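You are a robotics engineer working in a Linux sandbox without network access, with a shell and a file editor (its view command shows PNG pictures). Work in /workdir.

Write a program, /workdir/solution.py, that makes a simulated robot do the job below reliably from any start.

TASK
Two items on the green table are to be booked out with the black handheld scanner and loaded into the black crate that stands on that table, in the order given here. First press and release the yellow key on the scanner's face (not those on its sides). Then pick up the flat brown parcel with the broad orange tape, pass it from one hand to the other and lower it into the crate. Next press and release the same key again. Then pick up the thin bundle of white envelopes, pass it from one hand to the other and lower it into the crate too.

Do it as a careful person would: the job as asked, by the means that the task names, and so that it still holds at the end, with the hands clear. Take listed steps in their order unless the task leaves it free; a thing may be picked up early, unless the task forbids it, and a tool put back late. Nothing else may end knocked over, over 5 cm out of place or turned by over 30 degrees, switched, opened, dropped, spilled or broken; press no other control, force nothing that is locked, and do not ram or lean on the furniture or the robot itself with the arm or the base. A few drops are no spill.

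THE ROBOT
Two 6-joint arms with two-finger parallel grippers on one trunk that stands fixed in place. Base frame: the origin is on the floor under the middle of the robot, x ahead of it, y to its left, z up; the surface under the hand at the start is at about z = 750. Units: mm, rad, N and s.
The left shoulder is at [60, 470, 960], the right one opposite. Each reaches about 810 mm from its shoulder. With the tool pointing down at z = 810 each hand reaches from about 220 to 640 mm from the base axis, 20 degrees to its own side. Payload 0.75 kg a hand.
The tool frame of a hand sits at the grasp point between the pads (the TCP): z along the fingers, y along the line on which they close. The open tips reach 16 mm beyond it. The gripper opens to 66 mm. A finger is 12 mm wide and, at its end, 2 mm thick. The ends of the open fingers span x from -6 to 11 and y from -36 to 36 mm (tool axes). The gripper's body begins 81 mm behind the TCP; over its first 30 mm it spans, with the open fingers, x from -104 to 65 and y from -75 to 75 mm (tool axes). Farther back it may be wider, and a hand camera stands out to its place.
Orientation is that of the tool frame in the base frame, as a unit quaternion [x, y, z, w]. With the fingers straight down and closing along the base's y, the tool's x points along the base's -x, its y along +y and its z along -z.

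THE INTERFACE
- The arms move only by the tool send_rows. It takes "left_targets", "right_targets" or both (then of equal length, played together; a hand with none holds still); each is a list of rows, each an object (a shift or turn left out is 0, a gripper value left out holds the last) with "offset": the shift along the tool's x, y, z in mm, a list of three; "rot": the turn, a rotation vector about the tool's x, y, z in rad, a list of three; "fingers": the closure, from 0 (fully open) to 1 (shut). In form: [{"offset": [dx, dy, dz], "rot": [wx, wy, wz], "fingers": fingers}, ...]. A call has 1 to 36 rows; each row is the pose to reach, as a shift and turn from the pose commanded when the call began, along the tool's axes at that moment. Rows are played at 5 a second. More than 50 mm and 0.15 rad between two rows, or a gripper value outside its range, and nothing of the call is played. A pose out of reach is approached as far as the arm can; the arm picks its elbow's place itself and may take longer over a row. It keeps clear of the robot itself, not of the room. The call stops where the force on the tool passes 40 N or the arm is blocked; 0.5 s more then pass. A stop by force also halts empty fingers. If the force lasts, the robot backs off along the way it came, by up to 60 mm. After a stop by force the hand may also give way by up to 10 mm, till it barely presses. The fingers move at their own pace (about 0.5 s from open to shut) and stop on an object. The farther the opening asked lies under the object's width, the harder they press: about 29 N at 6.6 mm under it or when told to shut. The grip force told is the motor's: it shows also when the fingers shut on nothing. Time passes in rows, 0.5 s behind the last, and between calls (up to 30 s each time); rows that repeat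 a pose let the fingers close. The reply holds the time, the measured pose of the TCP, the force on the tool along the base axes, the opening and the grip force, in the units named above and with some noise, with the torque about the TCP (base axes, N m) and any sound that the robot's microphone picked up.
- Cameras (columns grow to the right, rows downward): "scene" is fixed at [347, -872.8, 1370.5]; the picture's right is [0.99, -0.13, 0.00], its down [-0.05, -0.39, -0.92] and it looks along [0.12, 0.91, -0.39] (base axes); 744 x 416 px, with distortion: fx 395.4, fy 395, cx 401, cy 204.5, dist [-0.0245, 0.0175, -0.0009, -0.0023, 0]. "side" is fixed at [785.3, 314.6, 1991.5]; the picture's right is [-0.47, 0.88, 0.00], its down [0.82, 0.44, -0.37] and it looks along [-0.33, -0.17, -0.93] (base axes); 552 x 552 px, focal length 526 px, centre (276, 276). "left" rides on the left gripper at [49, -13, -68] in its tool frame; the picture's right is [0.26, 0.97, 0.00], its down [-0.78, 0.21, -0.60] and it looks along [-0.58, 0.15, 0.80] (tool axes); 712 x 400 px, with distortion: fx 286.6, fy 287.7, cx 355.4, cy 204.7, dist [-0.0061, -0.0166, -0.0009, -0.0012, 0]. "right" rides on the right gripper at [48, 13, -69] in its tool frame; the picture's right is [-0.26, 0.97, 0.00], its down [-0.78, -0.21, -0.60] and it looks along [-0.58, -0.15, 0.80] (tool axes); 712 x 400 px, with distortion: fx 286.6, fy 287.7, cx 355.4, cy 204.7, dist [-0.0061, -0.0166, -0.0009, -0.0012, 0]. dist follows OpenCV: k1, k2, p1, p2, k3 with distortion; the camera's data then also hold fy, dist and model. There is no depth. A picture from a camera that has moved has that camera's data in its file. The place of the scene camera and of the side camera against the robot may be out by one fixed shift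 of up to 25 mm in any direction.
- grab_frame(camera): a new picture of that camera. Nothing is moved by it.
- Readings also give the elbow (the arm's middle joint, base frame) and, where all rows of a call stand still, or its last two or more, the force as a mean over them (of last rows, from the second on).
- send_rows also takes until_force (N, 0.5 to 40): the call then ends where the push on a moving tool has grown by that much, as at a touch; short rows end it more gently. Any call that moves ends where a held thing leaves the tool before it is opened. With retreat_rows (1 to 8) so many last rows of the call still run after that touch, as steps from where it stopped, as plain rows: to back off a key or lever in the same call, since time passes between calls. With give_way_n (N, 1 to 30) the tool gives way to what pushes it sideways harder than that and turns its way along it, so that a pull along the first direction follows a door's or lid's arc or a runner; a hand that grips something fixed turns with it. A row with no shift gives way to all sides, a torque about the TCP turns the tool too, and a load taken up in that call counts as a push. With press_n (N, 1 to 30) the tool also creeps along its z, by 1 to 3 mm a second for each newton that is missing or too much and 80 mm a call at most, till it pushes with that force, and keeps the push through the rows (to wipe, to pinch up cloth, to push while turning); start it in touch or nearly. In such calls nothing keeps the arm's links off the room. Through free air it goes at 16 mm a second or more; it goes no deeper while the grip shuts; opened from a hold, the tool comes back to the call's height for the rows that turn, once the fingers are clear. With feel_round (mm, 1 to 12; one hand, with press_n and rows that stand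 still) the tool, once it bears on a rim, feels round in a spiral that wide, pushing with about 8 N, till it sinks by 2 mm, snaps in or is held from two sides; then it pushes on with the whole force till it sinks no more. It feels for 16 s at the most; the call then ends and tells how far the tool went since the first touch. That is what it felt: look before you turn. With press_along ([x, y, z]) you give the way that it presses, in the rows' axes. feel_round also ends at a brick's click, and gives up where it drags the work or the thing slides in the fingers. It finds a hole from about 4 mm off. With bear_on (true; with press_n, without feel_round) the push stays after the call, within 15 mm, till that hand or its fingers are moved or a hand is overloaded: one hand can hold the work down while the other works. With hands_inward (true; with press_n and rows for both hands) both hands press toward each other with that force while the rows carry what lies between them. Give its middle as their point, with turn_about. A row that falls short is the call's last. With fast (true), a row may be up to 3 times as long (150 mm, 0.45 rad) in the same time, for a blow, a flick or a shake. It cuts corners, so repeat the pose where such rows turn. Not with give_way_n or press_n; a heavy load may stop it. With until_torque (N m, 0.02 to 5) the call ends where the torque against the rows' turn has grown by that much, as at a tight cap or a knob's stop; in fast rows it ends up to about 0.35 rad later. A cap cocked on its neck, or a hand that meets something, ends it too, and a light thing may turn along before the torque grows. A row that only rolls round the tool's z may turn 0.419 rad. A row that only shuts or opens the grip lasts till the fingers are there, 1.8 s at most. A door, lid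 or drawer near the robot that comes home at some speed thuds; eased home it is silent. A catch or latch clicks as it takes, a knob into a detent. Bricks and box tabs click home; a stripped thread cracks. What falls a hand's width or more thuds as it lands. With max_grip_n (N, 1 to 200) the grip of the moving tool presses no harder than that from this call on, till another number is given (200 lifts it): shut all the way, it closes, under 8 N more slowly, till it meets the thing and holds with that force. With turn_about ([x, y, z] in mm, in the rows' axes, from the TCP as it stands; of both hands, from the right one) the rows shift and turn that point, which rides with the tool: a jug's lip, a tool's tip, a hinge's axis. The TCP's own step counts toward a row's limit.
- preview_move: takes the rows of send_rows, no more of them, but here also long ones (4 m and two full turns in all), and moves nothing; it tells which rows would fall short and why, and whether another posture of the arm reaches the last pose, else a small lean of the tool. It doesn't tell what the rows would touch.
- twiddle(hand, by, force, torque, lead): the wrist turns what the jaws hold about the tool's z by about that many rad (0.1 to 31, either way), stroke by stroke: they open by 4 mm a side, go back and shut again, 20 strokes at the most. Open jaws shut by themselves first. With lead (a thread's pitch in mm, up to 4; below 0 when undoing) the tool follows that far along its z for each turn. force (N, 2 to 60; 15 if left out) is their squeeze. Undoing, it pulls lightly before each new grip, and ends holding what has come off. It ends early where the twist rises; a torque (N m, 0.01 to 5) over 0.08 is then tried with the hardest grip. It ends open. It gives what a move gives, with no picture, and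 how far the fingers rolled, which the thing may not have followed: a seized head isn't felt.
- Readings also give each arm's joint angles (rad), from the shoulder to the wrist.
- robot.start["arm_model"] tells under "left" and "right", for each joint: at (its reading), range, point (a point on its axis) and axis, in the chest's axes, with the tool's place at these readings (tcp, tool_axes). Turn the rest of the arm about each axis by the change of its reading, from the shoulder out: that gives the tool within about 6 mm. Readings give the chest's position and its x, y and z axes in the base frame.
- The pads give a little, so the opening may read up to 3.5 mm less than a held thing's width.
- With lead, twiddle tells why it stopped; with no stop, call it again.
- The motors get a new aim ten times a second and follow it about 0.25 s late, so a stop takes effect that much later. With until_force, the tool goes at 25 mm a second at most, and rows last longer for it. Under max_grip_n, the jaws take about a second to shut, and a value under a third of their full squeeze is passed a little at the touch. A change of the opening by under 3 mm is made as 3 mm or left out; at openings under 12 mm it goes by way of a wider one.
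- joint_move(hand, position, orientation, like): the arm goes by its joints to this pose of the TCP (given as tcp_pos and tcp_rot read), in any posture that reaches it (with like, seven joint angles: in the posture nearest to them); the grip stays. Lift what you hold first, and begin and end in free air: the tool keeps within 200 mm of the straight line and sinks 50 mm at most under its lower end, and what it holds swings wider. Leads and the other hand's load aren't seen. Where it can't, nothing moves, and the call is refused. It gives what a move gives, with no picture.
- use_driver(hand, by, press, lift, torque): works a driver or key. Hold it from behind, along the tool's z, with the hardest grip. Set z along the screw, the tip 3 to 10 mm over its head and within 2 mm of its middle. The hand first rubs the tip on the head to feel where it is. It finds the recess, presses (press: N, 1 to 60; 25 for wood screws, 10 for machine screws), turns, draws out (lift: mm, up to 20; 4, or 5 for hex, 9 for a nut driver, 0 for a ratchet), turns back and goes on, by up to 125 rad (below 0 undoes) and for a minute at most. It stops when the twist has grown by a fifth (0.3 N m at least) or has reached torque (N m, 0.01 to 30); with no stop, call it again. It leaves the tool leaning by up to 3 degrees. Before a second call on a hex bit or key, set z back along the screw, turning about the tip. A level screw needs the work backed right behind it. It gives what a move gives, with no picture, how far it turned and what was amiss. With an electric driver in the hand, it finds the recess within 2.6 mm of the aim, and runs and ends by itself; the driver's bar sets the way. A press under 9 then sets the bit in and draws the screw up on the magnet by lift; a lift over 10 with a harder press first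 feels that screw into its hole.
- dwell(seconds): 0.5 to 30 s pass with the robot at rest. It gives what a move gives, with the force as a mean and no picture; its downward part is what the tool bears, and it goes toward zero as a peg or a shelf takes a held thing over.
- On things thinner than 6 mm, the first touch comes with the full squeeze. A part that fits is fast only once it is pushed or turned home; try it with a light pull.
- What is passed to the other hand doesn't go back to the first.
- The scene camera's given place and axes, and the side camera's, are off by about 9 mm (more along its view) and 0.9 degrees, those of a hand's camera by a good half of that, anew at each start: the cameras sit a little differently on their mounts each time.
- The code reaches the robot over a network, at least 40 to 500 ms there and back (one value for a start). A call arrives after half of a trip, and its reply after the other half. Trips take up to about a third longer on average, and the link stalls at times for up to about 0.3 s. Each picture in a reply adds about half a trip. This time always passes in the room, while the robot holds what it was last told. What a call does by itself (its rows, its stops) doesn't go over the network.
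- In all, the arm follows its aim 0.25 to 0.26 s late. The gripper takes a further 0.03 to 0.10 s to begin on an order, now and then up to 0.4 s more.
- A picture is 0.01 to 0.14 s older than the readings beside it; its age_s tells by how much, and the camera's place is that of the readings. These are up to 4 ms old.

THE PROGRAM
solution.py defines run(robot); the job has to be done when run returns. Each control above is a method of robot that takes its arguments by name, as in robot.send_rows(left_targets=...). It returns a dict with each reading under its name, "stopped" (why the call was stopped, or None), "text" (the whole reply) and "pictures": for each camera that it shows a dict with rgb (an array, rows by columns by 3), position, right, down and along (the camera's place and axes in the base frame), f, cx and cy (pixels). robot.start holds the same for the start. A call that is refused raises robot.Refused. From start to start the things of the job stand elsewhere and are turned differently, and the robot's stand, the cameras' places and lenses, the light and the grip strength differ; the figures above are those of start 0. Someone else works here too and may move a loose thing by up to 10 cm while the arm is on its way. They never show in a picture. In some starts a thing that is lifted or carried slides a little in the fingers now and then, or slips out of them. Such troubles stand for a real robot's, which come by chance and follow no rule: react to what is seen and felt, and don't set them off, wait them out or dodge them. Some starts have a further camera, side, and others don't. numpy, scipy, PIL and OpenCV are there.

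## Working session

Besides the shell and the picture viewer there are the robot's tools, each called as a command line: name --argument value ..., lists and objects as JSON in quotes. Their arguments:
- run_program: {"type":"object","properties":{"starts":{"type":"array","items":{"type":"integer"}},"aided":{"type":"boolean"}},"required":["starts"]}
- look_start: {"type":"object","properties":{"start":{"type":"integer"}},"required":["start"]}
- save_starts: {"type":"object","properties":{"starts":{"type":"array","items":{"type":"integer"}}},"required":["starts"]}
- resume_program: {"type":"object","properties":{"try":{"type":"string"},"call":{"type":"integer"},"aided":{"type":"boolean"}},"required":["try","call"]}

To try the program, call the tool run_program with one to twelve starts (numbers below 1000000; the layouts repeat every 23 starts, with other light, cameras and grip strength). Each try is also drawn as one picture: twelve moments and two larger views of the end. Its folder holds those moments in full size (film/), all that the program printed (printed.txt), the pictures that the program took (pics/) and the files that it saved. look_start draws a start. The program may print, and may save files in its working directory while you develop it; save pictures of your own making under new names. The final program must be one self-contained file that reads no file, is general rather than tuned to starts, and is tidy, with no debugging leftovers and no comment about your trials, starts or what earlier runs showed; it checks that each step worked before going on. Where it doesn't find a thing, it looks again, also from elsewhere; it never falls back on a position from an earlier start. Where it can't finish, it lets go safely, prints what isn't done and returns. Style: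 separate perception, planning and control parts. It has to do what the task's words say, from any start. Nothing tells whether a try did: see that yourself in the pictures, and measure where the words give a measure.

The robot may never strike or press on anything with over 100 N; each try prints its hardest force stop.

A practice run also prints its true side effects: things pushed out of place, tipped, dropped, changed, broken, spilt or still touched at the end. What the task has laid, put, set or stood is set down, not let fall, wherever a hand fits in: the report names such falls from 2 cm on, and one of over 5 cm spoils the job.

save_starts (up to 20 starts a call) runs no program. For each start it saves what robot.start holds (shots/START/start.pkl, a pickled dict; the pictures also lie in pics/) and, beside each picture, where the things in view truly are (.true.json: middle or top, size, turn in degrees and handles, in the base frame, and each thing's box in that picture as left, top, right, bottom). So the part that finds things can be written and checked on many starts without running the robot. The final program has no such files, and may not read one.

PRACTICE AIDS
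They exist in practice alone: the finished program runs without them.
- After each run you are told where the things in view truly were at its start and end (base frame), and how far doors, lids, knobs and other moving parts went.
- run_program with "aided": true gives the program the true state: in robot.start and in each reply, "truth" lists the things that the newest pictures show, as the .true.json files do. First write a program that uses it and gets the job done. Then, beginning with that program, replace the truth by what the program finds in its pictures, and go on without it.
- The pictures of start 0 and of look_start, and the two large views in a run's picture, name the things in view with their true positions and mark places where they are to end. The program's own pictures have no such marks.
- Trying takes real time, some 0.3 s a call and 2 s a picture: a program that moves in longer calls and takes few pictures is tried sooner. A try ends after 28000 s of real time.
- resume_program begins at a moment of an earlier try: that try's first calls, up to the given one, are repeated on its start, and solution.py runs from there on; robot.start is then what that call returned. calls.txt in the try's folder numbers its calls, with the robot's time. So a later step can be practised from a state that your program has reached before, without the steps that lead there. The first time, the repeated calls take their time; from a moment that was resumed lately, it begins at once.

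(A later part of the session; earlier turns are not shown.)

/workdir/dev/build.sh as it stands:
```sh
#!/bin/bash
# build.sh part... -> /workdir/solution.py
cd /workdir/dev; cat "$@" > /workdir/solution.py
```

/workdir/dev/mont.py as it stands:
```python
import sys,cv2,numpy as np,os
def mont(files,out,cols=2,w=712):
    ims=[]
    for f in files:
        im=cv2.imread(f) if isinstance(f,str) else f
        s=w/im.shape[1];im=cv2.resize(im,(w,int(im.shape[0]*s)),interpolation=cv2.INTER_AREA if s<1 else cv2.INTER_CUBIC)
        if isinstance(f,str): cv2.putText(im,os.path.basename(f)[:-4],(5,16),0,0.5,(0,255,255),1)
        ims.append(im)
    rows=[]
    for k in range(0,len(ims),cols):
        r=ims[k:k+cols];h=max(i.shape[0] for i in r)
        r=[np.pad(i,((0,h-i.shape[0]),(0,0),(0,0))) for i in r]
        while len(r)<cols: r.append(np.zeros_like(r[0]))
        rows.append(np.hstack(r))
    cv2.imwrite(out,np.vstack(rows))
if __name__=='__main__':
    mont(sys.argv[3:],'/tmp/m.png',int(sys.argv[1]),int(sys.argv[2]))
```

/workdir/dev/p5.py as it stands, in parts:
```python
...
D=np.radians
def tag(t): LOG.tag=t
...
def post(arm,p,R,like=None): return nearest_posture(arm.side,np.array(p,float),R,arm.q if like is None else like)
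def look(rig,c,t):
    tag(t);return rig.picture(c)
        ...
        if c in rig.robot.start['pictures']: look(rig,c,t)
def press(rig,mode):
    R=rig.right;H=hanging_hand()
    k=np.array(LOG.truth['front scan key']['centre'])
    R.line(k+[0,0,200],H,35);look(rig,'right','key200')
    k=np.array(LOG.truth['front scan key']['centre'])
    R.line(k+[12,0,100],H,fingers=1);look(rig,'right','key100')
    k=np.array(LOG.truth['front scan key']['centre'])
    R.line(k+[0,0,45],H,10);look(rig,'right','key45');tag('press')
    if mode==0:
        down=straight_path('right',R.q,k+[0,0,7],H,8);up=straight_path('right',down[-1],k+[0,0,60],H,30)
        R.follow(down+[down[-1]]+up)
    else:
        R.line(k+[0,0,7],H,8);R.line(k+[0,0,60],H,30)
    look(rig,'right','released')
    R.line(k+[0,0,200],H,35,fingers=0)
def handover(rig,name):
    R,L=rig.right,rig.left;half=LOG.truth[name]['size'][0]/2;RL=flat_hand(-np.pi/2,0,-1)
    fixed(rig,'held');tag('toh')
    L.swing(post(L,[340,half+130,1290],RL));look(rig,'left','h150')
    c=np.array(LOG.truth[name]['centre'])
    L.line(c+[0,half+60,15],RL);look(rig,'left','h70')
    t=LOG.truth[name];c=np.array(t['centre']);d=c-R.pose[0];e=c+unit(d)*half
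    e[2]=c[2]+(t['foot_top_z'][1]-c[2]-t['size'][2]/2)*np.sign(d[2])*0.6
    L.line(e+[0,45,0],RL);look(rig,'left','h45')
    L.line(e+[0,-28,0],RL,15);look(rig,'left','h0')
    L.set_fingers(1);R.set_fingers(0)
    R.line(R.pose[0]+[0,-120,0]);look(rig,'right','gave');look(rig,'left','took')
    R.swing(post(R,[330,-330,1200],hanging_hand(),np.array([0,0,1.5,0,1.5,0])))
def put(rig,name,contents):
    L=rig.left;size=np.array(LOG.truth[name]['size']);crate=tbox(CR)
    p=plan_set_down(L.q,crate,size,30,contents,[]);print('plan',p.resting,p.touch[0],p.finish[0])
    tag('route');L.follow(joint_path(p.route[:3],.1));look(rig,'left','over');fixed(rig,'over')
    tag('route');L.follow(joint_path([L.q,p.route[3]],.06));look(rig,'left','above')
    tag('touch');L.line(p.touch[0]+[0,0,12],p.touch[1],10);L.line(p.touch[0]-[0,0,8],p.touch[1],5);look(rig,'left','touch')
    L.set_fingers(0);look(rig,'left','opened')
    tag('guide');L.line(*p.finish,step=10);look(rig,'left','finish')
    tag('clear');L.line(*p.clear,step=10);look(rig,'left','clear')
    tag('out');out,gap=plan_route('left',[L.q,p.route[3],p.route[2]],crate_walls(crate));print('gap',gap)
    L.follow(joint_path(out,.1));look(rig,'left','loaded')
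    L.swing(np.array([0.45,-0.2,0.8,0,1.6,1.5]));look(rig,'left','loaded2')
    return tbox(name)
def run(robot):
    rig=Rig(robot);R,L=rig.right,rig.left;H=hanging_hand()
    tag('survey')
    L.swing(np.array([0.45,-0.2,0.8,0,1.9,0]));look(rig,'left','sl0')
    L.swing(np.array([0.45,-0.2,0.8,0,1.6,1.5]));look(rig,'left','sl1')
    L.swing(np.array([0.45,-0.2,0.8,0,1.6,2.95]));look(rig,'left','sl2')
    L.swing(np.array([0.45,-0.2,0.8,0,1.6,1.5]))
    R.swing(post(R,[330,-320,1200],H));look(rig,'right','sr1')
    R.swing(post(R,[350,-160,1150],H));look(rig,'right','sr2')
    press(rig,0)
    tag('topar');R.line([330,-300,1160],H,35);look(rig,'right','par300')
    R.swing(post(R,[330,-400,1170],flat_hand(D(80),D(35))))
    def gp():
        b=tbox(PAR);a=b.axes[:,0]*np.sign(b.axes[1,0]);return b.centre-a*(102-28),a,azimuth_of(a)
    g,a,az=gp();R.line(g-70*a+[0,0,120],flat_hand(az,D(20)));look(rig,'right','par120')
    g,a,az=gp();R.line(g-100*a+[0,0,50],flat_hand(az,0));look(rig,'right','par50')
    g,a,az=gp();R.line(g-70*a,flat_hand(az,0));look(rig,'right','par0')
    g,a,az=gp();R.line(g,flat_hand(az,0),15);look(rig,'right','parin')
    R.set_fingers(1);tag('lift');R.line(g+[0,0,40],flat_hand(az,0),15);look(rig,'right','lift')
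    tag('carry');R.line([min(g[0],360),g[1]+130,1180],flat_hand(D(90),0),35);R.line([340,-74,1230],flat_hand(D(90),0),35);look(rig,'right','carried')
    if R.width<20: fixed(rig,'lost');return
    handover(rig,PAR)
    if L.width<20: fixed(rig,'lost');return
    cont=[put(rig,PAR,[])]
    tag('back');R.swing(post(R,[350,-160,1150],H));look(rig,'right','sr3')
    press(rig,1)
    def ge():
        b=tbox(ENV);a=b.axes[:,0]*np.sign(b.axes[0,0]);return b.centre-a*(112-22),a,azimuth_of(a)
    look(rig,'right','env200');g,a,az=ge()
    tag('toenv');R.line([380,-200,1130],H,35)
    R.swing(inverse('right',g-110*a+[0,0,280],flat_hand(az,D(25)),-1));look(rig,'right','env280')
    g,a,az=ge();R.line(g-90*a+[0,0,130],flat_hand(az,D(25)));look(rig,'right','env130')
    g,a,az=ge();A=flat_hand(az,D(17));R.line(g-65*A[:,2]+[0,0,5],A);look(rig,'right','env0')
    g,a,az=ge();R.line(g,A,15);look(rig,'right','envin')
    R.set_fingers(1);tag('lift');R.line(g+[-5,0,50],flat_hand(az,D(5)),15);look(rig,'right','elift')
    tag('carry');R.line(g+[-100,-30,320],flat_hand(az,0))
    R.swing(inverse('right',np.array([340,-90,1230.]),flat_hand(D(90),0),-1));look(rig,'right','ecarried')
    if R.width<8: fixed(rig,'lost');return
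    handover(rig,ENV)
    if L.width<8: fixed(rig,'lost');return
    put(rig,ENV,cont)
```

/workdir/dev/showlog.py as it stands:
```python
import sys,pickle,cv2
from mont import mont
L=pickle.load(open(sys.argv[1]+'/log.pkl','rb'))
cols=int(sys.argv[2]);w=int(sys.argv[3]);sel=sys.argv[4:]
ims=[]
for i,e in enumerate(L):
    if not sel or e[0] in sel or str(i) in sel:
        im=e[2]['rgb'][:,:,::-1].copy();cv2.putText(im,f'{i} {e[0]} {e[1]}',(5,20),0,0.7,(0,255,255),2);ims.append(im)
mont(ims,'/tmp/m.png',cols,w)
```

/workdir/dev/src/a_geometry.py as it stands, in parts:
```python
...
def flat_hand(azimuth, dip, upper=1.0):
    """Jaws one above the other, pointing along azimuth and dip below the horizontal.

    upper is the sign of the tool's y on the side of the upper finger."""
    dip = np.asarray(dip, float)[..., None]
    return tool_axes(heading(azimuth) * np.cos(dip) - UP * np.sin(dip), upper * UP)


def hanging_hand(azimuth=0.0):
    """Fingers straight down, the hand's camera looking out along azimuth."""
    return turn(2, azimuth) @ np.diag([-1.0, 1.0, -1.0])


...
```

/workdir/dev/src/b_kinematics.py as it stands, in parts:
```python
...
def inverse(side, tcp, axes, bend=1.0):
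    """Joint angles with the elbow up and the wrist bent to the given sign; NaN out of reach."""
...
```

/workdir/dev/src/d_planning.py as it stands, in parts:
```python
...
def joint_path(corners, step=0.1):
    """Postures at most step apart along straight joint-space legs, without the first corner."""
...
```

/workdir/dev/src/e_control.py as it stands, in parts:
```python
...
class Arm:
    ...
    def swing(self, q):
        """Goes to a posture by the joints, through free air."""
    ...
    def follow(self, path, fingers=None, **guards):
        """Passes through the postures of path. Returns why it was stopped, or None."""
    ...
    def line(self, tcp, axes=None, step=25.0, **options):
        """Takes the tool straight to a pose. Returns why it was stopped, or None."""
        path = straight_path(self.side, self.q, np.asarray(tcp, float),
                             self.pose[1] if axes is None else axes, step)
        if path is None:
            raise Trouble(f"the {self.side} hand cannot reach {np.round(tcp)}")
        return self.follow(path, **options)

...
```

run_program --starts '[1,4]' --aided true

```text
start 1: the program crashed; ended at 38 s after 40 calls; force stops 0; side effects: parcel orange is still touched; picture: runs/013_start1/film.png
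truly, at the start (base frame, mm): front scan key middle [410.0, -89.0, 770.0], slid to -0.0 (shut 0.0, open 1.0); orange-taped parcel middle [330.0, -300.0, 890.0], turned -90.0 degrees; upper black crate middle [573.0, 378.0, 901.0], turned -95.0 degrees; bundle of envelopes middle [616.0, -70.0, 848.0], turned 0.0 degrees; big parcel middle [608.0, -338.0, 988.0], turned -66.0 degrees; small upright parcel middle [330.0, -300.0, 812.0], turned -90.0 degrees
truly, at the end (base frame, mm): front scan key middle [410.0, -90.0, 770.0], slid to -0.0 (shut 0.0, open 1.0); orange-taped parcel middle [350.0, 2.0, 1224.0], turned -92.0 degrees; upper black crate middle [573.0, 378.0, 901.0], turned -95.0 degrees; bundle of envelopes middle [616.0, -70.0, 848.0], turned 0.0 degrees; big parcel middle [608.0, -338.0, 988.0], turned -66.0 degrees
truly, parts that move: front scan key slides from 0 (shut) to 1 (open) mm: -0 at the start, -0 to -0 on the way, -0 at the end; left scan key slides from 0 (shut) to 1 (open) mm: -0 at the start, -0 to -0 on the way, -0 at the end
r0 send_ r p=[330.8, -375.1, 888.8] F=[9.7, -5.4, -12.9] w=65.7 
  [31] pic 17 parin right
[32] 32.0 parin send_ r p=[331.7, -374.5, 895.8] F=[8.5, -4.9, 1.1] w=31.2 
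      moved orange-taped [330.0, -300.0, 890.0] -> [331.0, -299.0, 892.0] -90.0 4 [868.0, 915.0]
[33] 33.2 lift send_ r p=[330.5, -373.7, 928.3] F=[10.7, -4.6, -13.1] w=31.2 
      moved orange-taped [331.0, -299.0, 892.0] -> [330.0, -298.0, 923.0] -90.0 4 [900.0, 946.0]
  [34] pic 18 lift right
[35] 35.7 carry send_ r p=[331.3, -243.8, 1175.8] F=[0.8, -1.8, -10.1] w=31.0 
      moved orange-taped [330.0, -298.0, 923.0] -> [340.0, -168.0, 1172.0] -92.0 4 [1149.0, 1195.0]
[36] 37.5 carry send_ r p=[341.1, -74.6, 1225.2] F=[-11.7, -10.0, -7.4] w=31.0 
      moved orange-taped [340.0, -168.0, 1172.0] -> [350.0, 1.0, 1224.0] -92.0 4 [1201.0, 1247.0]
  [37] pic 19 carried right
  [38] pic 20 held scene
  [39] pic 21 held side
[40] REFUSED joint_move it found no way there; nothing moved
Traceback (most recent call last):
  File "solution.py", line 656, in run
    try: _run(LOG)
         ~~~~^^^^^
  File "solution.py", line 597, in run
    handover(rig,PAR)
    ~~~~~~~~^^^^^^^^^
  File "solution.py", line 553, in handover
    L.swing(post(L,[340,half+130,1290],RL));look(rig,'left','h150')
    ~~~~~~~^^^^^^^^^^^^^^^^^^^^^^^^^^^^^^^^
  File "solution.py", line 483, in swing
    self.rig.call("joint_move", hand=self.side, position=tcp.tolist(),
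    ~~~~~~~~~~~~~^^^^^^^^^^^^^^^^^^^^^^^^^^^^^^^^^^^^^^^^^^^^^^^^^^^^^
  File "solution.py", line 438, in call
    self.readings = getattr(self.robot, control)(**arguments)
                    ~~~~~~~~~~~~~~~~~~~~~~~~~~~~^^^^^^^^^^^^^
  File "solution.py", line 641, in f
    try: r = getattr(s.robot, name)(**kw)
             ~~~~~~~~~~~~~~~~~~~~~~^^^^^^
Refused: it found no way there; nothing moved

start 4: the program crashed; ended at 57 s after 40 calls; force stops 0; side effects: parcel orange is still touched; picture: runs/013_start4/film.png
truly, at the start (base frame, mm): front scan key middle [410.0, -189.0, 770.0], slid to -0.0 (shut 0.0, open 1.0); orange-taped parcel middle [330.0, -400.0, 890.0], turned -90.0 degrees; upper black crate middle [592.0, 268.0, 901.0], turned -16.0 degrees; bundle of envelopes middle [616.0, -170.0, 848.0], turned 0.0 degrees; big parcel middle [608.0, -438.0, 988.0], turned -66.0 degrees; small upright parcel middle [330.0, -400.0, 812.0], turned -90.0 degrees; square parcel middle [596.0, -424.0, 839.0], turned -60.0 degrees
truly, at the end (base frame, mm): front scan key middle [410.0, -189.0, 770.0], slid to -0.0 (shut 0.0, open 1.0); orange-taped parcel middle [346.0, 3.0, 1224.0], turned -92.0 degrees; upper black crate middle [592.0, 268.0, 901.0], turned -16.0 degrees; bundle of envelopes middle [616.0, -170.0, 848.0], turned 0.0 degrees
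truly, parts that move: front scan key slides from 0 (shut) to 1 (open) mm: -0 at the start, -0 to -0 on the way, -0 at the end; left scan key slides from 0 (shut) to 1 (open) mm: -0 at the start, -0 to -0 on the way, -0 at the end
32] 46.4 parin send_ r p=[330.9, -473.7, 892.4] F=[6.7, -7.4, 0.7] w=30.4 
      moved orange-taped [330.0, -400.0, 890.0] -> [331.0, -400.0, 892.0] -90.0 4 [869.0, 914.0]
[33] 48.0 lift send_ r p=[330.1, -472.4, 926.6] F=[8.4, -7.9, -12.1] w=30.4 
      moved orange-taped [331.0, -400.0, 892.0] -> [330.0, -399.0, 925.0] -90.0 4 [902.0, 948.0]
  [34] pic 18 lift right
[35] 51.4 carry send_ r p=[331.3, -345.6, 1174.8] F=[1.1, -2.0, -9.1] w=30.4 
      moved orange-taped [330.0, -399.0, 925.0] -> [337.0, -271.0, 1172.0] -92.0 3 [1150.0, 1194.0]
[36] 54.0 carry send_ r p=[341.0, -73.7, 1225.4] F=[-10.8, -9.1, -7.3] w=30.4 
      moved orange-taped [337.0, -271.0, 1172.0] -> [346.0, 1.0, 1223.0] -92.0 3 [1202.0, 1244.0]
  [37] pic 19 carried right
      moved orange-taped [346.0, 1.0, 1223.0] -> [346.0, 3.0, 1224.0] -92.0 3 [1202.0, 1245.0]
  [38] pic 20 held scene
  [39] pic 21 held side
[40] REFUSED joint_move it found no way there; nothing moved
Traceback (most recent call last):
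  File "solution.py", line 656, in run
    try: _run(LOG)
         ~~~~^^^^^
  File "solution.py", line 597, in run
    handover(rig,PAR)
    ~~~~~~~~^^^^^^^^^
  File "solution.py", line 553, in handover
    L.swing(post(L,[340,half+130,1290],RL));look(rig,'left','h150')
    ~~~~~~~^^^^^^^^^^^^^^^^^^^^^^^^^^^^^^^^
  File "solution.py", line 483, in swing
    self.rig.call("joint_move", hand=self.side, position=tcp.tolist(),
    ~~~~~~~~~~~~~^^^^^^^^^^^^^^^^^^^^^^^^^^^^^^^^^^^^^^^^^^^^^^^^^^^^^
  File "solution.py", line 438, in call
    self.readings = getattr(self.robot, control)(**arguments)
                    ~~~~~~~~~~~~~~~~~~~~~~~~~~~~^^^^^^^^^^^^^
  File "solution.py", line 641, in f
    try: r = getattr(s.robot, name)(**kw)
             ~~~~~~~~~~~~~~~~~~~~~~^^^^^^
Refused: it found no way there; nothing moved
```

```bash
cd /workdir/dev; head -30 ../runs/013_start1/printed.txt; head -30 ../runs/013_start4/printed.txt; python3 - <<'EOF'
s='''import sys,pickle,cv2,glob
from mont import mont
def load(d):
    L=pickle.load(open(d+'/log.pkl','rb'))
    for e in L:
        if 'png' in e[2]: e[2]['rgb']=cv2.imdecode(e[2].pop('png'),1)
    return L
if __name__=='__main__':
    cols=int(sys.argv[2]);w=int(sys.argv[3]);sel=sys.argv[4:]
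    ims=[]
    for d in sorted(sum([glob.glob('/workdir/runs/'+p) for p in sys.argv[1].split(',')],[])):
        for i,e in enumerate(load(d)):
            if not sel or e[0] in sel or str(i) in sel or e[0]+':'+e[1] in sel:
                im=e[2]['rgb'][:,:,::-1].copy();cv2.putText(im,f'{d.split("start")[-1]} #{i} {e[0]} {e[1]}',(5,20),0,0.7,(0,255,255),2);ims.append(im)
    mont(ims,'/tmp/m.png',cols,w)
'''
open('showlog.py','w').write(s)
EOF
python3 showlog.py '013_*' 4 500 key200 key100 key45 released
```

```text
[1] 1.7 survey joint l p=[319.1, 343.8, 1353.2] F=[-7.9, 5.5, -22.8] w=65.9 
  [2] pic 4 sl0 left
[3] 3.7 sl0 joint l p=[358.1, 328.0, 1398.8] F=[9.6, -6.6, 24.4] w=65.9 
  [4] pic 5 sl1 left
[5] 5.6 sl1 joint l p=[357.1, 325.9, 1392.7] F=[-2.1, -0.5, -1.8] w=65.9 
  [6] pic 6 sl2 left
[7] 7.6 sl2 joint l p=[359.8, 326.2, 1392.6] F=[7.6, -4.8, 13.4] w=65.9 
[8] 8.9 sl2 joint r p=[330.0, -320.4, 1199.6] F=[-13.1, -7.4, -16.8] w=65.9 
  [9] pic 7 sr1 right
[10] 10.2 sr1 joint r p=[350.0, -159.8, 1149.3] F=[-15.0, -16.2, -15.8] w=65.9 
  [11] pic 8 sr2 right
[12] 12.1 sr2 send_ r p=[409.1, -88.9, 969.9] F=[-16.9, -19.0, -5.3] w=65.9 
  [13] pic 9 key200 right
[14] 13.7 key200 send_ r p=[421.7, -90.2, 867.6] F=[3.0, 5.2, 6.0] w=0.0 
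  [15] pic 10 key100 right
[16] 15.6 key100 send_ r p=[408.9, -89.5, 813.3] F=[4.9, 4.2, 6.2] w=0.0 
  [17] pic 11 key45 right
[18] 18.1 press send_ r p=[408.6, -87.8, 831.2] F=[-1.9, -2.7, -8.6] w=0.0 {'heard': 'click'}
  [19] pic 12 released right
[20] 19.6 released send_ r p=[409.9, -89.9, 969.9] F=[-3.6, -0.9, -9.1] w=65.7 
[21] 21.9 topar send_ r p=[330.6, -299.6, 1158.1] F=[-1.5, 1.1, -8.5] w=65.7 
  [22] pic 13 par300 right
[23] 23.9 par300 joint r p=[331.1, -400.5, 1167.9] F=[13.0, -4.7, 7.3] w=65.7 
[24] 25.9 par300 send_ r p=[328.5, -444.5, 1008.8] F=[2.6, -0.9, 6.2] w=65.7 
  [25] pic 14 par120 right
[26] 27.4 par120 send_ r p=[328.6, -473.5, 940.4] F=[-8.8, 9.2, 3.8] w=65.7 
  [27] pic 15 par50 right
[28] 28.6 par50 send_ r p=[329.6, -443.6, 888.8] F=[5.1, -4.3, 4.2] w=65.7 
  [29] pic 16 par0 right
[30] 30.3 par0 send_ r p=[330.8, -375.1, 888.8] F=[9.7, -5.4, -12.9] w=65.7 
[1] 1.9 survey joint l p=[320.0, 343.6, 1353.8] F=[-8.1, 4.8, -22.1] w=66.0 
  [2] pic 4 sl0 left
[3] 4.8 sl0 joint l p=[359.5, 327.6, 1393.0] F=[7.4, -2.0, 17.0] w=66.0 
  [4] pic 5 sl1 left
[5] 7.7 sl1 joint l p=[354.6, 326.1, 1396.0] F=[-0.4, 2.7, -14.9] w=66.0 
  [6] pic 6 sl2 left
[7] 10.5 sl2 joint l p=[359.1, 327.0, 1394.3] F=[9.7, -6.1, 23.7] w=66.0 
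[8] 12.2 sl2 joint r p=[330.2, -320.5, 1199.7] F=[-12.1, -6.9, -15.1] w=66.0 
  [9] pic 7 sr1 right
[10] 14.4 sr1 joint r p=[350.5, -160.4, 1149.3] F=[-12.3, -13.0, -12.8] w=66.0 
  [11] pic 8 sr2 right
[12] 17.4 sr2 send_ r p=[410.0, -190.2, 969.6] F=[2.4, 2.2, 6.0] w=66.0 
  [13] pic 9 key200 right
[14] 20.0 key200 send_ r p=[420.9, -188.9, 868.9] F=[2.7, 2.1, 5.9] w=0.0 
  [15] pic 10 key100 right
[16] 22.7 key100 send_ r p=[408.9, -188.8, 813.6] F=[3.1, 2.4, 6.7] w=0.0 
  [17] pic 11 key45 right
[18] 26.0 press send_ r p=[408.9, -187.6, 828.3] F=[-1.8, -1.1, -9.1] w=0.0 {'heard': 'click, click'}
  [19] pic 12 released right
[20] 28.6 released send_ r p=[409.8, -189.4, 969.6] F=[-0.7, 0.3, -8.7] w=66.0 
[21] 30.9 topar send_ r p=[331.2, -298.1, 1160.5] F=[-0.6, -0.1, -9.1] w=66.0 
  [22] pic 13 par300 right
[23] 33.8 par300 joint r p=[330.8, -401.1, 1167.7] F=[11.8, -5.0, 7.6] w=66.0 
[24] 36.7 par300 send_ r p=[328.5, -546.0, 1009.6] F=[-9.0, 11.2, -0.6] w=66.0 
  [25] pic 14 par120 right
[26] 39.0 par120 send_ r p=[330.4, -574.6, 939.4] F=[-8.4, 10.8, 4.4] w=66.0 
  [27] pic 15 par50 right
[28] 41.3 par50 send_ r p=[332.3, -543.5, 887.7] F=[3.1, -4.7, 3.4] w=66.0 
  [29] pic 16 par0 right
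[30] 43.8 par0 send_ r p=[330.2, -474.0, 887.4] F=[8.4, -8.3, -10.7] w=66.0 
```

View /tmp/m.png

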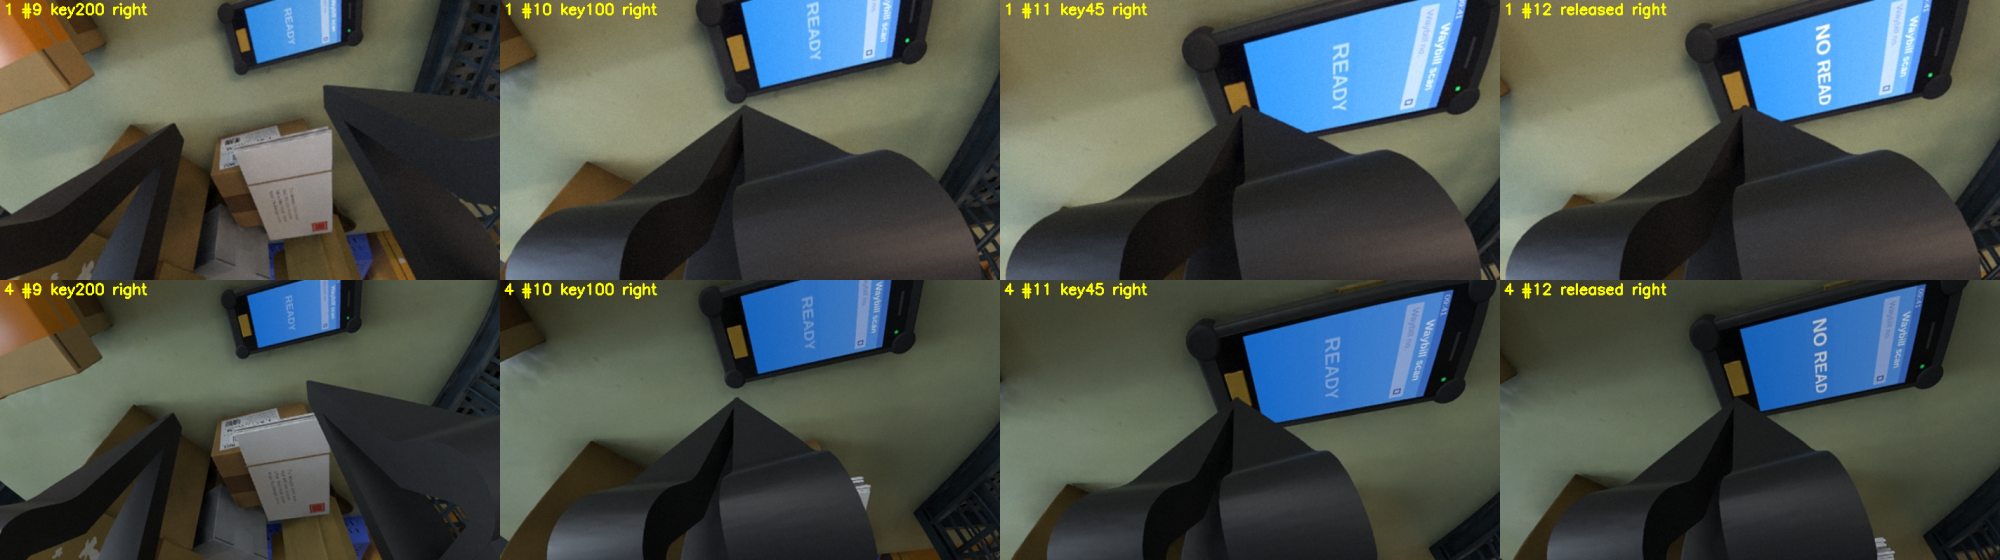

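```bash
cd /workdir/dev; python3 - <<'EOF'
s=open('p5.py').read()
s=s.replace("L.swing(post(L,[340,half+130,1290],RL))","go(L,post(L,[340,half+130,1290],RL))")
s=s.replace("    R.swing(post(R,[330,-330,1200],hanging_hand(),np.array([0,0,1.5,0,1.5,0])))\n","    hop(R,post(R,[330,-330,1200],hanging_hand(),np.array([0,0,1.5,0,1.5,0])))\n")
s=s.replace("    L.swing(np.array([0.45,-0.2,0.8,0,1.6,1.5]));look(rig,'left','loaded2')","    go(L,np.array([0.45,-0.2,0.8,0,1.6,1.5]));look(rig,'left','loaded2')")
s=s.replace("R.swing(inverse('right',g-110*a+[0,0,280],flat_hand(az,D(25)),-1))","hop(R,inverse('right',g-110*a+[0,0,280],flat_hand(az,D(25)),-1))")
s=s.replace("R.swing(inverse('right',np.array([340,-90,1230.]),flat_hand(D(90),0),-1))","print(R.q,inverse('right',np.array([340,-90,1230.]),flat_hand(D(90),0),-1));go(R,inverse('right',np.array([340,-90,1230.]),flat_hand(D(90),0),-1))")
s=s.replace("def press(","""def go(arm,q):
    arm.follow(joint_path([arm.q,q],.08))
def hop(arm,q):
    print('hop',arm.q,q)
    try: arm.swing(q)
    except LOG.Refused:
        for x in joint_path([arm.q,q],.7): arm.swing(x)
def press(""")
s=s.replace("press(rig,0)","press(rig,1)")
open('p5.py','w').write(s)
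EOF
./build.sh src/a_geometry.py src/b_kinematics.py src/d_planning.py src/e_control.py p5.py devlog.py;for i in 0 1 4 ; do echo == $i; python3 mock.py $i 2>&1 | grep -v 'pic\|moved' | grep 'JUMP\|Error\|Trouble\|CLOSE\|hop\|^\[ \|^\[-' | grep -v 'scanner\|table\|heldp\|upright'; done
```

```text
== 0
hop [ 0.26755588 -0.24547443  1.89941365  1.59685074  1.30577117 -0.11308685] [ 0.47835243 -0.0754441   1.1754961   0.          2.04154065  0.47835243]
hop [7.04854408e-01 2.20257802e-01 9.75541274e-01 1.23109757e-17
CLOSE right tall 3 [ 580. -118.  854.]
[ 0.98040289  0.09387832  1.70136059  1.39490603 -1.00748365  0.32381309] [ 0.57209523 -0.08145018  1.76532208 -1.49826625 -1.00280795  3.00733824]
hop [ 0.19337801 -0.282729    1.92348321 -1.55050302 -1.37694144  3.03618171] [ 0.47835243 -0.0754441   1.1754961   0.          2.04154065  0.47835243]
== 1
hop [ 0.26755588 -0.24547443  1.89941365  1.59685074  1.30577117 -0.11308685] [ 0.47835243 -0.0754441   1.1754961   0.          2.04154065  0.47835243]
hop [ 0.69685441  0.2202578   0.97554127 -0.00332411  1.89747927  0.69485441] [ 1.1583642   0.26973073  1.3707471   2.01611056 -1.16818035 -0.11534731]
CLOSE right tall 3 [530. -67. 854.]
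[ 1.15239201  0.1539392   1.61749827  1.46520611 -1.16828558  0.27099732] [ 0.57209523 -0.08145018  1.76532208 -1.49826625 -1.00280795  3.00733824]
hop [ 0.19337801 -0.28274704  1.9234812  -1.55058673 -1.37167333  3.03619986] [ 0.47835243 -0.0754441   1.1754961   0.          2.04154065  0.47835243]
== 4
hop [ 0.26755588 -0.24547835  1.89941322  1.60715608  1.30567811 -0.10886036] [ 0.47835243 -0.0754441   1.1754961   0.          2.04154065  0.47835243]
hop [ 7.04854408e-01  2.57928038e-01  9.75541274e-01 -1.92872621e-17
CLOSE right tall 3 [ 530. -168.  852.]
[ 1.02274881 -0.11579631  1.96833332  1.38254264 -1.05661838  0.37195715] [ 0.57209523 -0.08145018  1.76532208 -1.49826625 -1.00280795  3.00733824]
hop [ 0.20499073 -0.25413537  1.90854789 -1.55177676 -1.35994612  3.03039567] [ 0.47835243 -0.0754441   1.1754961   0.          2.04154065  0.47835243]
```

```bash
cd /workdir/dev; python3 - <<'EOF'
s=open('p5.py').read()
s=s.replace("print(R.q,inverse('right',np.array([340,-90,1230.]),flat_hand(D(90),0),-1));go(R,inverse('right',np.array([340,-90,1230.]),flat_hand(D(90),0),-1))","hop(R,inverse('right',np.array([340,-90,1230.]),flat_hand(D(90),0),1))")
s=s.replace("tag('toenv');R.line([380,-200,1130],H,35)\n","tag('toenv');R.line([380,-200,1130],H,35);go(R,np.array([0.8,0,1.35,1.5,0.5,0.1]))\n")
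s=s.replace("R.line(g+[-100,-30,320],flat_hand(az,0))","R.line(g+[-100,-30,340],flat_hand(az,0),35)")
open('p5.py','w').write(s)
EOF
./build.sh src/a_geometry.py src/b_kinematics.py src/d_planning.py src/e_control.py p5.py devlog.py;for i in 0 1 4 ; do echo == $i; python3 mock.py $i 2>&1 | grep -v 'pic\|moved' | grep 'JUMP\|Error\|Trouble\|CLOSE\|hop\|^\[ \|^\[-' | grep -v 'scanner\|table\|heldp\|upright'; done
```

```text
== 0
hop [ 0.26755588 -0.24547443  1.89941365  1.59685074  1.30577117 -0.11308685] [ 0.47835243 -0.0754441   1.1754961   0.          2.04154065  0.47835243]
hop [ 0.804      -0.03290234  1.35361034  1.50441994  0.49470949  0.094     ] [ 0.99943795  0.19866596  1.47212849  2.0243198  -1.0123715  -0.16215663]
CLOSE right tall 3 [ 580. -118.  854.]
hop [ 0.98040289  0.07821626  1.65355505  1.43552351 -0.9970829   0.24914911] [ 0.57209523 -0.08145018  1.76532208  1.6433264   1.00280795 -0.13425441]
hop [ 0.19337801 -0.28271471  1.9234848   1.6016373   1.3820206  -0.11296783] [ 0.47835243 -0.0754441   1.1754961   0.          2.04154065  0.47835243]
== 1
hop [ 0.26755588 -0.24547443  1.89941365  1.59685074  1.30577117 -0.11308685] [ 0.47835243 -0.0754441   1.1754961   0.          2.04154065  0.47835243]
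hop [ 0.804      -0.03290234  1.35361034  1.50441994  0.49470949  0.094     ] [ 1.1583642   0.26973073  1.3707471   2.01611056 -1.16818035 -0.11534731]
CLOSE right tall 3 [530. -67. 854.]
hop [ 1.15239201  0.13953232  1.56924376  1.49247896 -1.16196843  0.20291485] [ 0.57209523 -0.08145018  1.76532208  1.6433264   1.00280795 -0.13425441]
hop [ 0.19337801 -0.28271471  1.9234848   1.6016373   1.3820206  -0.11296783] [ 0.47835243 -0.0754441   1.1754961   0.          2.04154065  0.47835243]
== 4
hop [ 0.26755588 -0.24547835  1.89941322  1.60715608  1.30567811 -0.10886036] [ 0.47835243 -0.0754441   1.1754961   0.          2.04154065  0.47835243]
hop [ 0.804      -0.03290234  1.35361034  1.50441994  0.49470949  0.094     ] [ 1.04269618 -0.02721753  1.76246282  1.98284449 -1.02428786 -0.07229489]
CLOSE right tall 3 [ 530. -168.  852.]
hop [ 1.02274881 -0.1347255   1.91970153  1.42127458 -1.04466336  0.29496369] [ 0.57209523 -0.08145018  1.76532208  1.6433264   1.00280795 -0.13425441]
hop [ 0.20499073 -0.25410357  1.90855143  1.60041052  1.3703547  -0.11888661] [ 0.47835243 -0.0754441   1.1754961   0.          2.04154065  0.47835243]
```

run_program --starts '[1,4]' --aided true

```text
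start 1: the program ran to its end; ended at 55 s after 56 calls; force stops 1, the hardest at 40 N; side effects: parcel orange was dropped, not set down; orange-taped parcel was let fall 40 cm into its place; picture: runs/014_start1/film.png
truly, at the start (base frame, mm): front scan key middle [410.0, -89.0, 770.0], slid to -0.0 (shut 0.0, open 1.0); orange-taped parcel middle [330.0, -300.0, 890.0], turned -90.0 degrees; upper black crate middle [573.0, 378.0, 901.0], turned -95.0 degrees; bundle of envelopes middle [616.0, -70.0, 848.0], turned 0.0 degrees; big parcel middle [608.0, -338.0, 988.0], turned -66.0 degrees; small upright parcel middle [330.0, -300.0, 812.0], turned -90.0 degrees
truly, at the end (base frame, mm): front scan key middle [410.0, -90.0, 770.0], slid to -0.0 (shut 0.0, open 1.0); orange-taped parcel middle [402.0, -11.0, 786.0], turned 24.0 degrees; upper black crate middle [573.0, 378.0, 901.0], turned -95.0 degrees; bundle of envelopes middle [618.0, -73.0, 848.0], turned 2.0 degrees; big parcel middle [608.0, -338.0, 988.0], turned -66.0 degrees; small upright parcel middle [331.0, -299.0, 812.0], turned -90.0 degrees; square parcel middle [596.0, -324.0, 839.0], turned -60.0 degrees
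truly, parts that move: front scan key slides from 0 (shut) to 1 (open) mm: -0 at the start, -0 to -0 on the way, -0 at the end; left scan key slides from 0 (shut) to 1 (open) mm: -0 at the start, -0 to -0 on the way, -0 at the end
9, 4.0] w=65.7 
  [30] pic 16 par0 right
[31] 30.8 par0 send_ r p=[330.8, -374.5, 888.9] F=[8.8, -5.4, -12.9] w=65.7 
  [32] pic 17 parin right
[33] 32.2 parin send_ r p=[331.6, -374.3, 895.6] F=[7.9, -5.2, 1.7] w=31.2 
[34] 33.4 lift send_ r p=[329.1, -373.3, 928.6] F=[9.6, -5.0, -12.6] w=31.2 
      moved orange-taped [331.0, -300.0, 891.0] -> [329.0, -299.0, 923.0] -90.0 4 [901.0, 946.0]
  [35] pic 18 lift right
[36] 35.9 carry send_ r p=[331.0, -244.6, 1175.4] F=[0.3, -1.6, -9.9] w=31.0 
      moved orange-taped [329.0, -299.0, 923.0] -> [340.0, -169.0, 1172.0] -92.0 4 [1149.0, 1194.0]
[37] 37.6 carry send_ r p=[339.7, -74.3, 1225.5] F=[-11.9, -9.9, -8.1] w=31.0 
      moved orange-taped [340.0, -169.0, 1172.0] -> [349.0, 1.0, 1224.0] -92.0 4 [1201.0, 1247.0]
  [38] pic 19 carried right
  [39] pic 20 held scene
  [40] pic 21 held side
[41] 42.5 toh send_ l p=[342.4, 232.2, 1287.7] F=[13.9, -2.0, 7.8] w=65.9 
  [42] pic 22 h150 left
[43] 44.0 h150 send_ l p=[350.1, 165.7, 1239.7] F=[2.1, -0.1, 7.0] w=65.9 
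  [44] pic 23 h70 left
[45] 45.3 h70 send_ l p=[363.2, 148.1, 1218.0] F=[3.6, 0.3, 6.1] w=65.9 
  [46] pic 24 h45 left
[47] 47.3 h45 send_ l p=[396.8, 106.4, 1223.8] F=[-0.1, -0.4, -0.2] w=65.9 {'stopped': 'stopped in row 5 (left hand): the force on the tool passed its limit at 40 N (the readings are from after the ', 'stops so far': '1, the hardest at 40 N'}
      moved orange-taped [350.0, 3.0, 1226.0] -> [371.0, -12.0, 1230.0] -101.0 5 [1204.0, 1256.0]
  [48] pic 25 h0 left
[49] 48.8 h0 send_ l p=[397.2, 106.9, 1224.1] F=[7.2, -3.2, 4.5] w=0.0 {'stops so far': '1, the hardest at 40 N'}
      moved orange-taped [371.0, -12.0, 1230.0] -> [371.0, -13.0, 1224.0] -101.0 1 [1207.0, 1241.0]
[50] 49.9 h0 send_ r p=[352.5, -81.3, 1229.8] F=[0.6, 1.0, 2.2] w=65.9 {'heard': 'thud', 'stops so far': '1, the hardest at 40 N'}
      moved orange-taped [371.0, -13.0, 1224.0] -> [402.0, -11.0, 786.0] 24.0 179 [769.0, 804.0]
      moved bundle of en [616.0, -70.0, 848.0] -> [618.0, -73.0, 848.0] 2.0 0 [841.0, 855.0]
[51] 51.6 h0 send_ r p=[358.0, -212.8, 1229.6] F=[15.1, 5.6, 4.1] w=65.9 {'stops so far': '1, the hardest at 40 N'}
  [52] pic 26 gave right
  [53] pic 27 took left
hop [ 0.201 -0.216  1.906  1.599  1.311 -0.126] [ 0.47835243 -0.0754441   1.1754961   0.          2.04154065  0.47835243]
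[54] 54.3 took joint r p=[330.4, -329.7, 1199.2] F=[-11.4, -8.1, -17.1] w=65.9 {'stops so far': '1, the hardest at 40 N'}
  [55] pic 28 lost scene
  [56] pic 29 lost side

start 4: the program ran to its end; ended at 80 s after 56 calls; force stops 1, the hardest at 40 N; side effects: parcel orange was dropped, not set down; orange-taped parcel was let fall 32 cm into its place; picture: runs/014_start4/film.png
truly, at the start (base frame, mm): front scan key middle [410.0, -189.0, 770.0], slid to -0.0 (shut 0.0, open 1.0); orange-taped parcel middle [330.0, -400.0, 890.0], turned -90.0 degrees; upper black crate middle [592.0, 268.0, 901.0], turned -16.0 degrees; bundle of envelopes middle [616.0, -170.0, 848.0], turned 0.0 degrees; big parcel middle [608.0, -438.0, 988.0], turned -66.0 degrees; small upright parcel middle [330.0, -400.0, 812.0], turned -90.0 degrees; square parcel middle [596.0, -424.0, 839.0], turned -60.0 degrees
truly, at the end (base frame, mm): front scan key middle [409.0, -189.0, 770.0], slid to -0.0 (shut 0.0, open 1.0); orange-taped parcel middle [489.0, -79.0, 852.0], turned 154.0 degrees; upper black crate middle [592.0, 268.0, 901.0], turned -16.0 degrees; bundle of envelopes middle [619.0, -172.0, 848.0], turned 1.0 degrees; big parcel middle [608.0, -438.0, 988.0], turned -66.0 degrees; small upright parcel middle [330.0, -399.0, 812.0], turned -90.0 degrees
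truly, parts that move: front scan key slides from 0 (shut) to 1 (open) mm: -0 at the start, -0 to 1.2 on the way, -0 at the end; left scan key slides from 0 (shut) to 1 (open) mm: -0 at the start, -0 to -0 on the way, -0 at the end
    moved orange-taped [331.0, -400.0, 892.0] -> [330.0, -399.0, 927.0] -90.0 4 [904.0, 949.0]
  [35] pic 18 lift right
[36] 51.9 carry send_ r p=[331.4, -345.3, 1176.7] F=[0.1, -2.9, -10.0] w=30.4 
      moved orange-taped [330.0, -399.0, 927.0] -> [337.0, -270.0, 1174.0] -91.0 3 [1152.0, 1196.0]
[37] 54.5 carry send_ r p=[338.1, -75.9, 1224.9] F=[-11.2, -9.0, -7.3] w=30.4 
      moved orange-taped [337.0, -270.0, 1174.0] -> [343.0, 0.0, 1222.0] -91.0 3 [1201.0, 1243.0]
  [38] pic 19 carried right
  [39] pic 20 held scene
  [40] pic 21 held side
[41] 61.4 toh send_ l p=[342.5, 232.0, 1287.3] F=[12.9, -1.4, 7.2] w=66.0 
  [42] pic 22 h150 left
[43] 63.8 h150 send_ l p=[344.9, 164.3, 1236.4] F=[2.3, -0.1, 6.3] w=66.0 
  [44] pic 23 h70 left
[45] 65.5 h70 send_ l p=[350.9, 148.2, 1218.3] F=[2.2, 0.1, 6.3] w=66.0 
  [46] pic 24 h45 left
[47] 68.3 h45 send_ l p=[381.4, 113.2, 1223.8] F=[13.9, -5.4, 5.0] w=66.0 {'stopped': 'stopped in row 5 (left hand): the force on the tool passed its limit at 40 N (the readings are from after the ', 'stops so far': '1, the hardest at 40 N'}
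      moved orange-taped [344.0, 2.0, 1224.0] -> [367.0, -13.0, 1229.0] -96.0 4 [1205.0, 1252.0]
  [48] pic 25 h0 left
[49] 70.6 h0 send_ l p=[380.3, 113.9, 1221.4] F=[13.9, -5.8, 3.7] w=0.0 {'stops so far': '1, the hardest at 40 N'}
      moved orange-taped [367.0, -13.0, 1228.0] -> [366.0, -13.0, 1224.0] -96.0 1 [1207.0, 1241.0]
[50] 72.3 h0 send_ r p=[355.1, -86.4, 1229.1] F=[-0.9, -1.3, -0.3] w=66.0 {'heard': 'thud, click', 'stops so far': '1, the hardest at 40 N'}
      moved orange-taped [366.0, -13.0, 1224.0] -> [498.0, -83.0, 853.0] 154.0 84 [750.0, 956.0]
      moved bundle of en [616.0, -170.0, 848.0] -> [619.0, -172.0, 848.0] 1.0 0 [841.0, 855.0]
[51] 74.2 h0 send_ r p=[360.4, -219.1, 1228.8] F=[14.4, 4.5, 3.9] w=66.0 {'stops so far': '1, the hardest at 40 N'}
      moved orange-taped [498.0, -83.0, 853.0] -> [486.0, -77.0, 852.0] -26.0 92 [750.0, 955.0]
  [52] pic 26 gave right
      moved orange-taped [486.0, -77.0, 852.0] -> [488.0, -78.0, 852.0] -26.0 91 [750.0, 954.0]
  [53] pic 27 took left
hop [ 0.18  -0.223  1.916  1.599  1.314 -0.119] [ 0.47835243 -0.0754441   1.1754961   0.          2.04154065  0.47835243]
[54] 78.4 took joint r p=[330.0, -329.2, 1199.6] F=[-11.2, -6.8, -15.8] w=66.0 {'stops so far': '1, the hardest at 40 N'}
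      moved orange-taped [488.0, -78.0, 852.0] -> [489.0, -79.0, 852.0] 154.0 90 [750.0, 954.0]
  [55] pic 28 lost scene
  [56] pic 29 lost side
```

```bash
cd /workdir/dev; grep press ../runs/014_start*/printed.txt; python3 showlog.py '014_*' 4 500 h150 h70 h45 h0
```

```text
../runs/014_start1/printed.txt:[18] 17.4 press send_ r p=[409.3, -88.4, 786.3] F=[5.1, 2.9, 22.4] w=0.0 {'heard': 'click'}
../runs/014_start1/printed.txt:[19] 18.6 press send_ r p=[409.2, -88.5, 830.2] F=[-3.3, -2.8, -8.8] w=0.0 
../runs/014_start4/printed.txt:[18] 25.2 press send_ r p=[409.4, -188.4, 786.8] F=[0.2, -1.7, 27.0] w=0.0 {'heard': 'click'}
../runs/014_start4/printed.txt:[19] 26.8 press send_ r p=[412.4, -190.7, 829.4] F=[-1.2, -1.0, -9.7] w=0.0 {'heard': 'click, click'}
```

View /tmp/m.png

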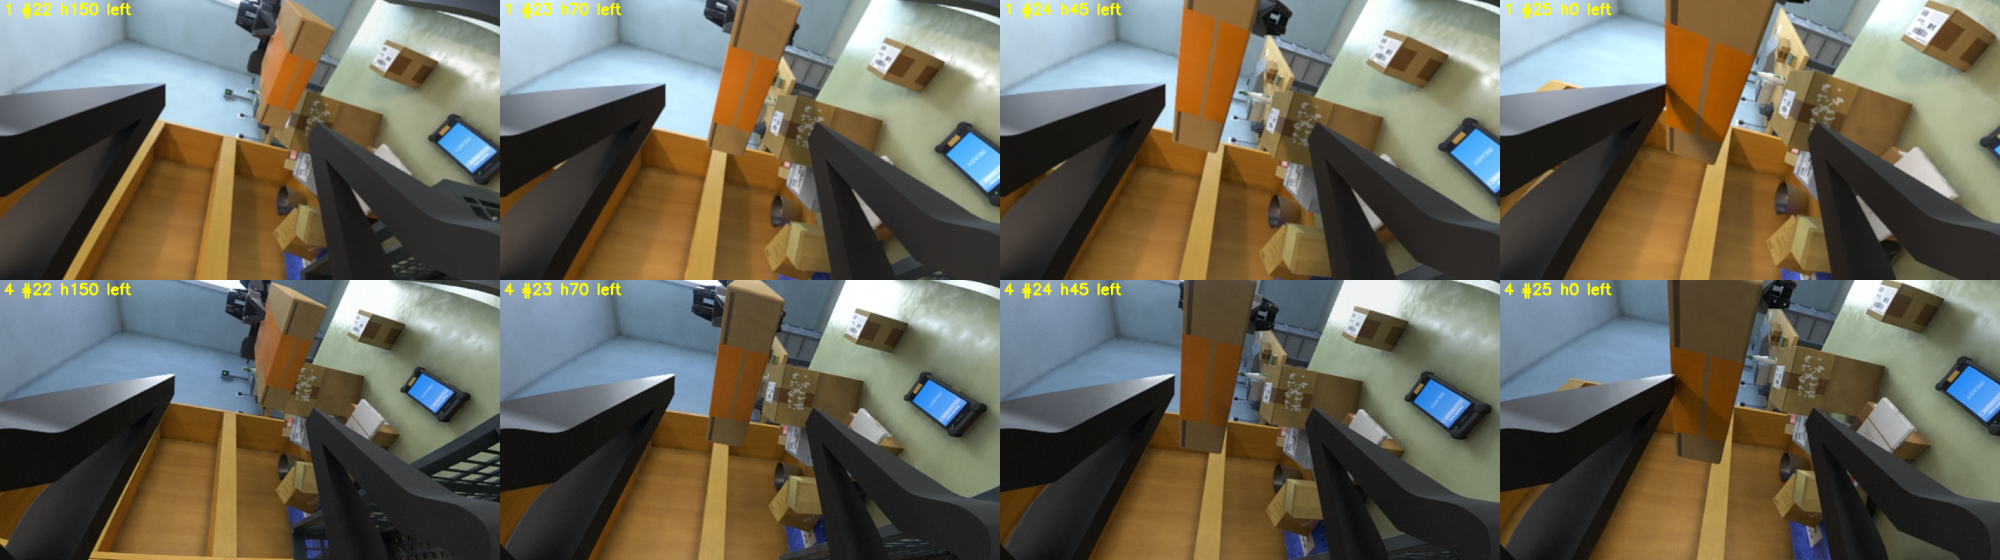

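```bash
cd /workdir/dev; python3 showlog.py '014_start4' 2 1000 sr1 key200 par300 par120 par50 h150
```

```text
(no output)
```

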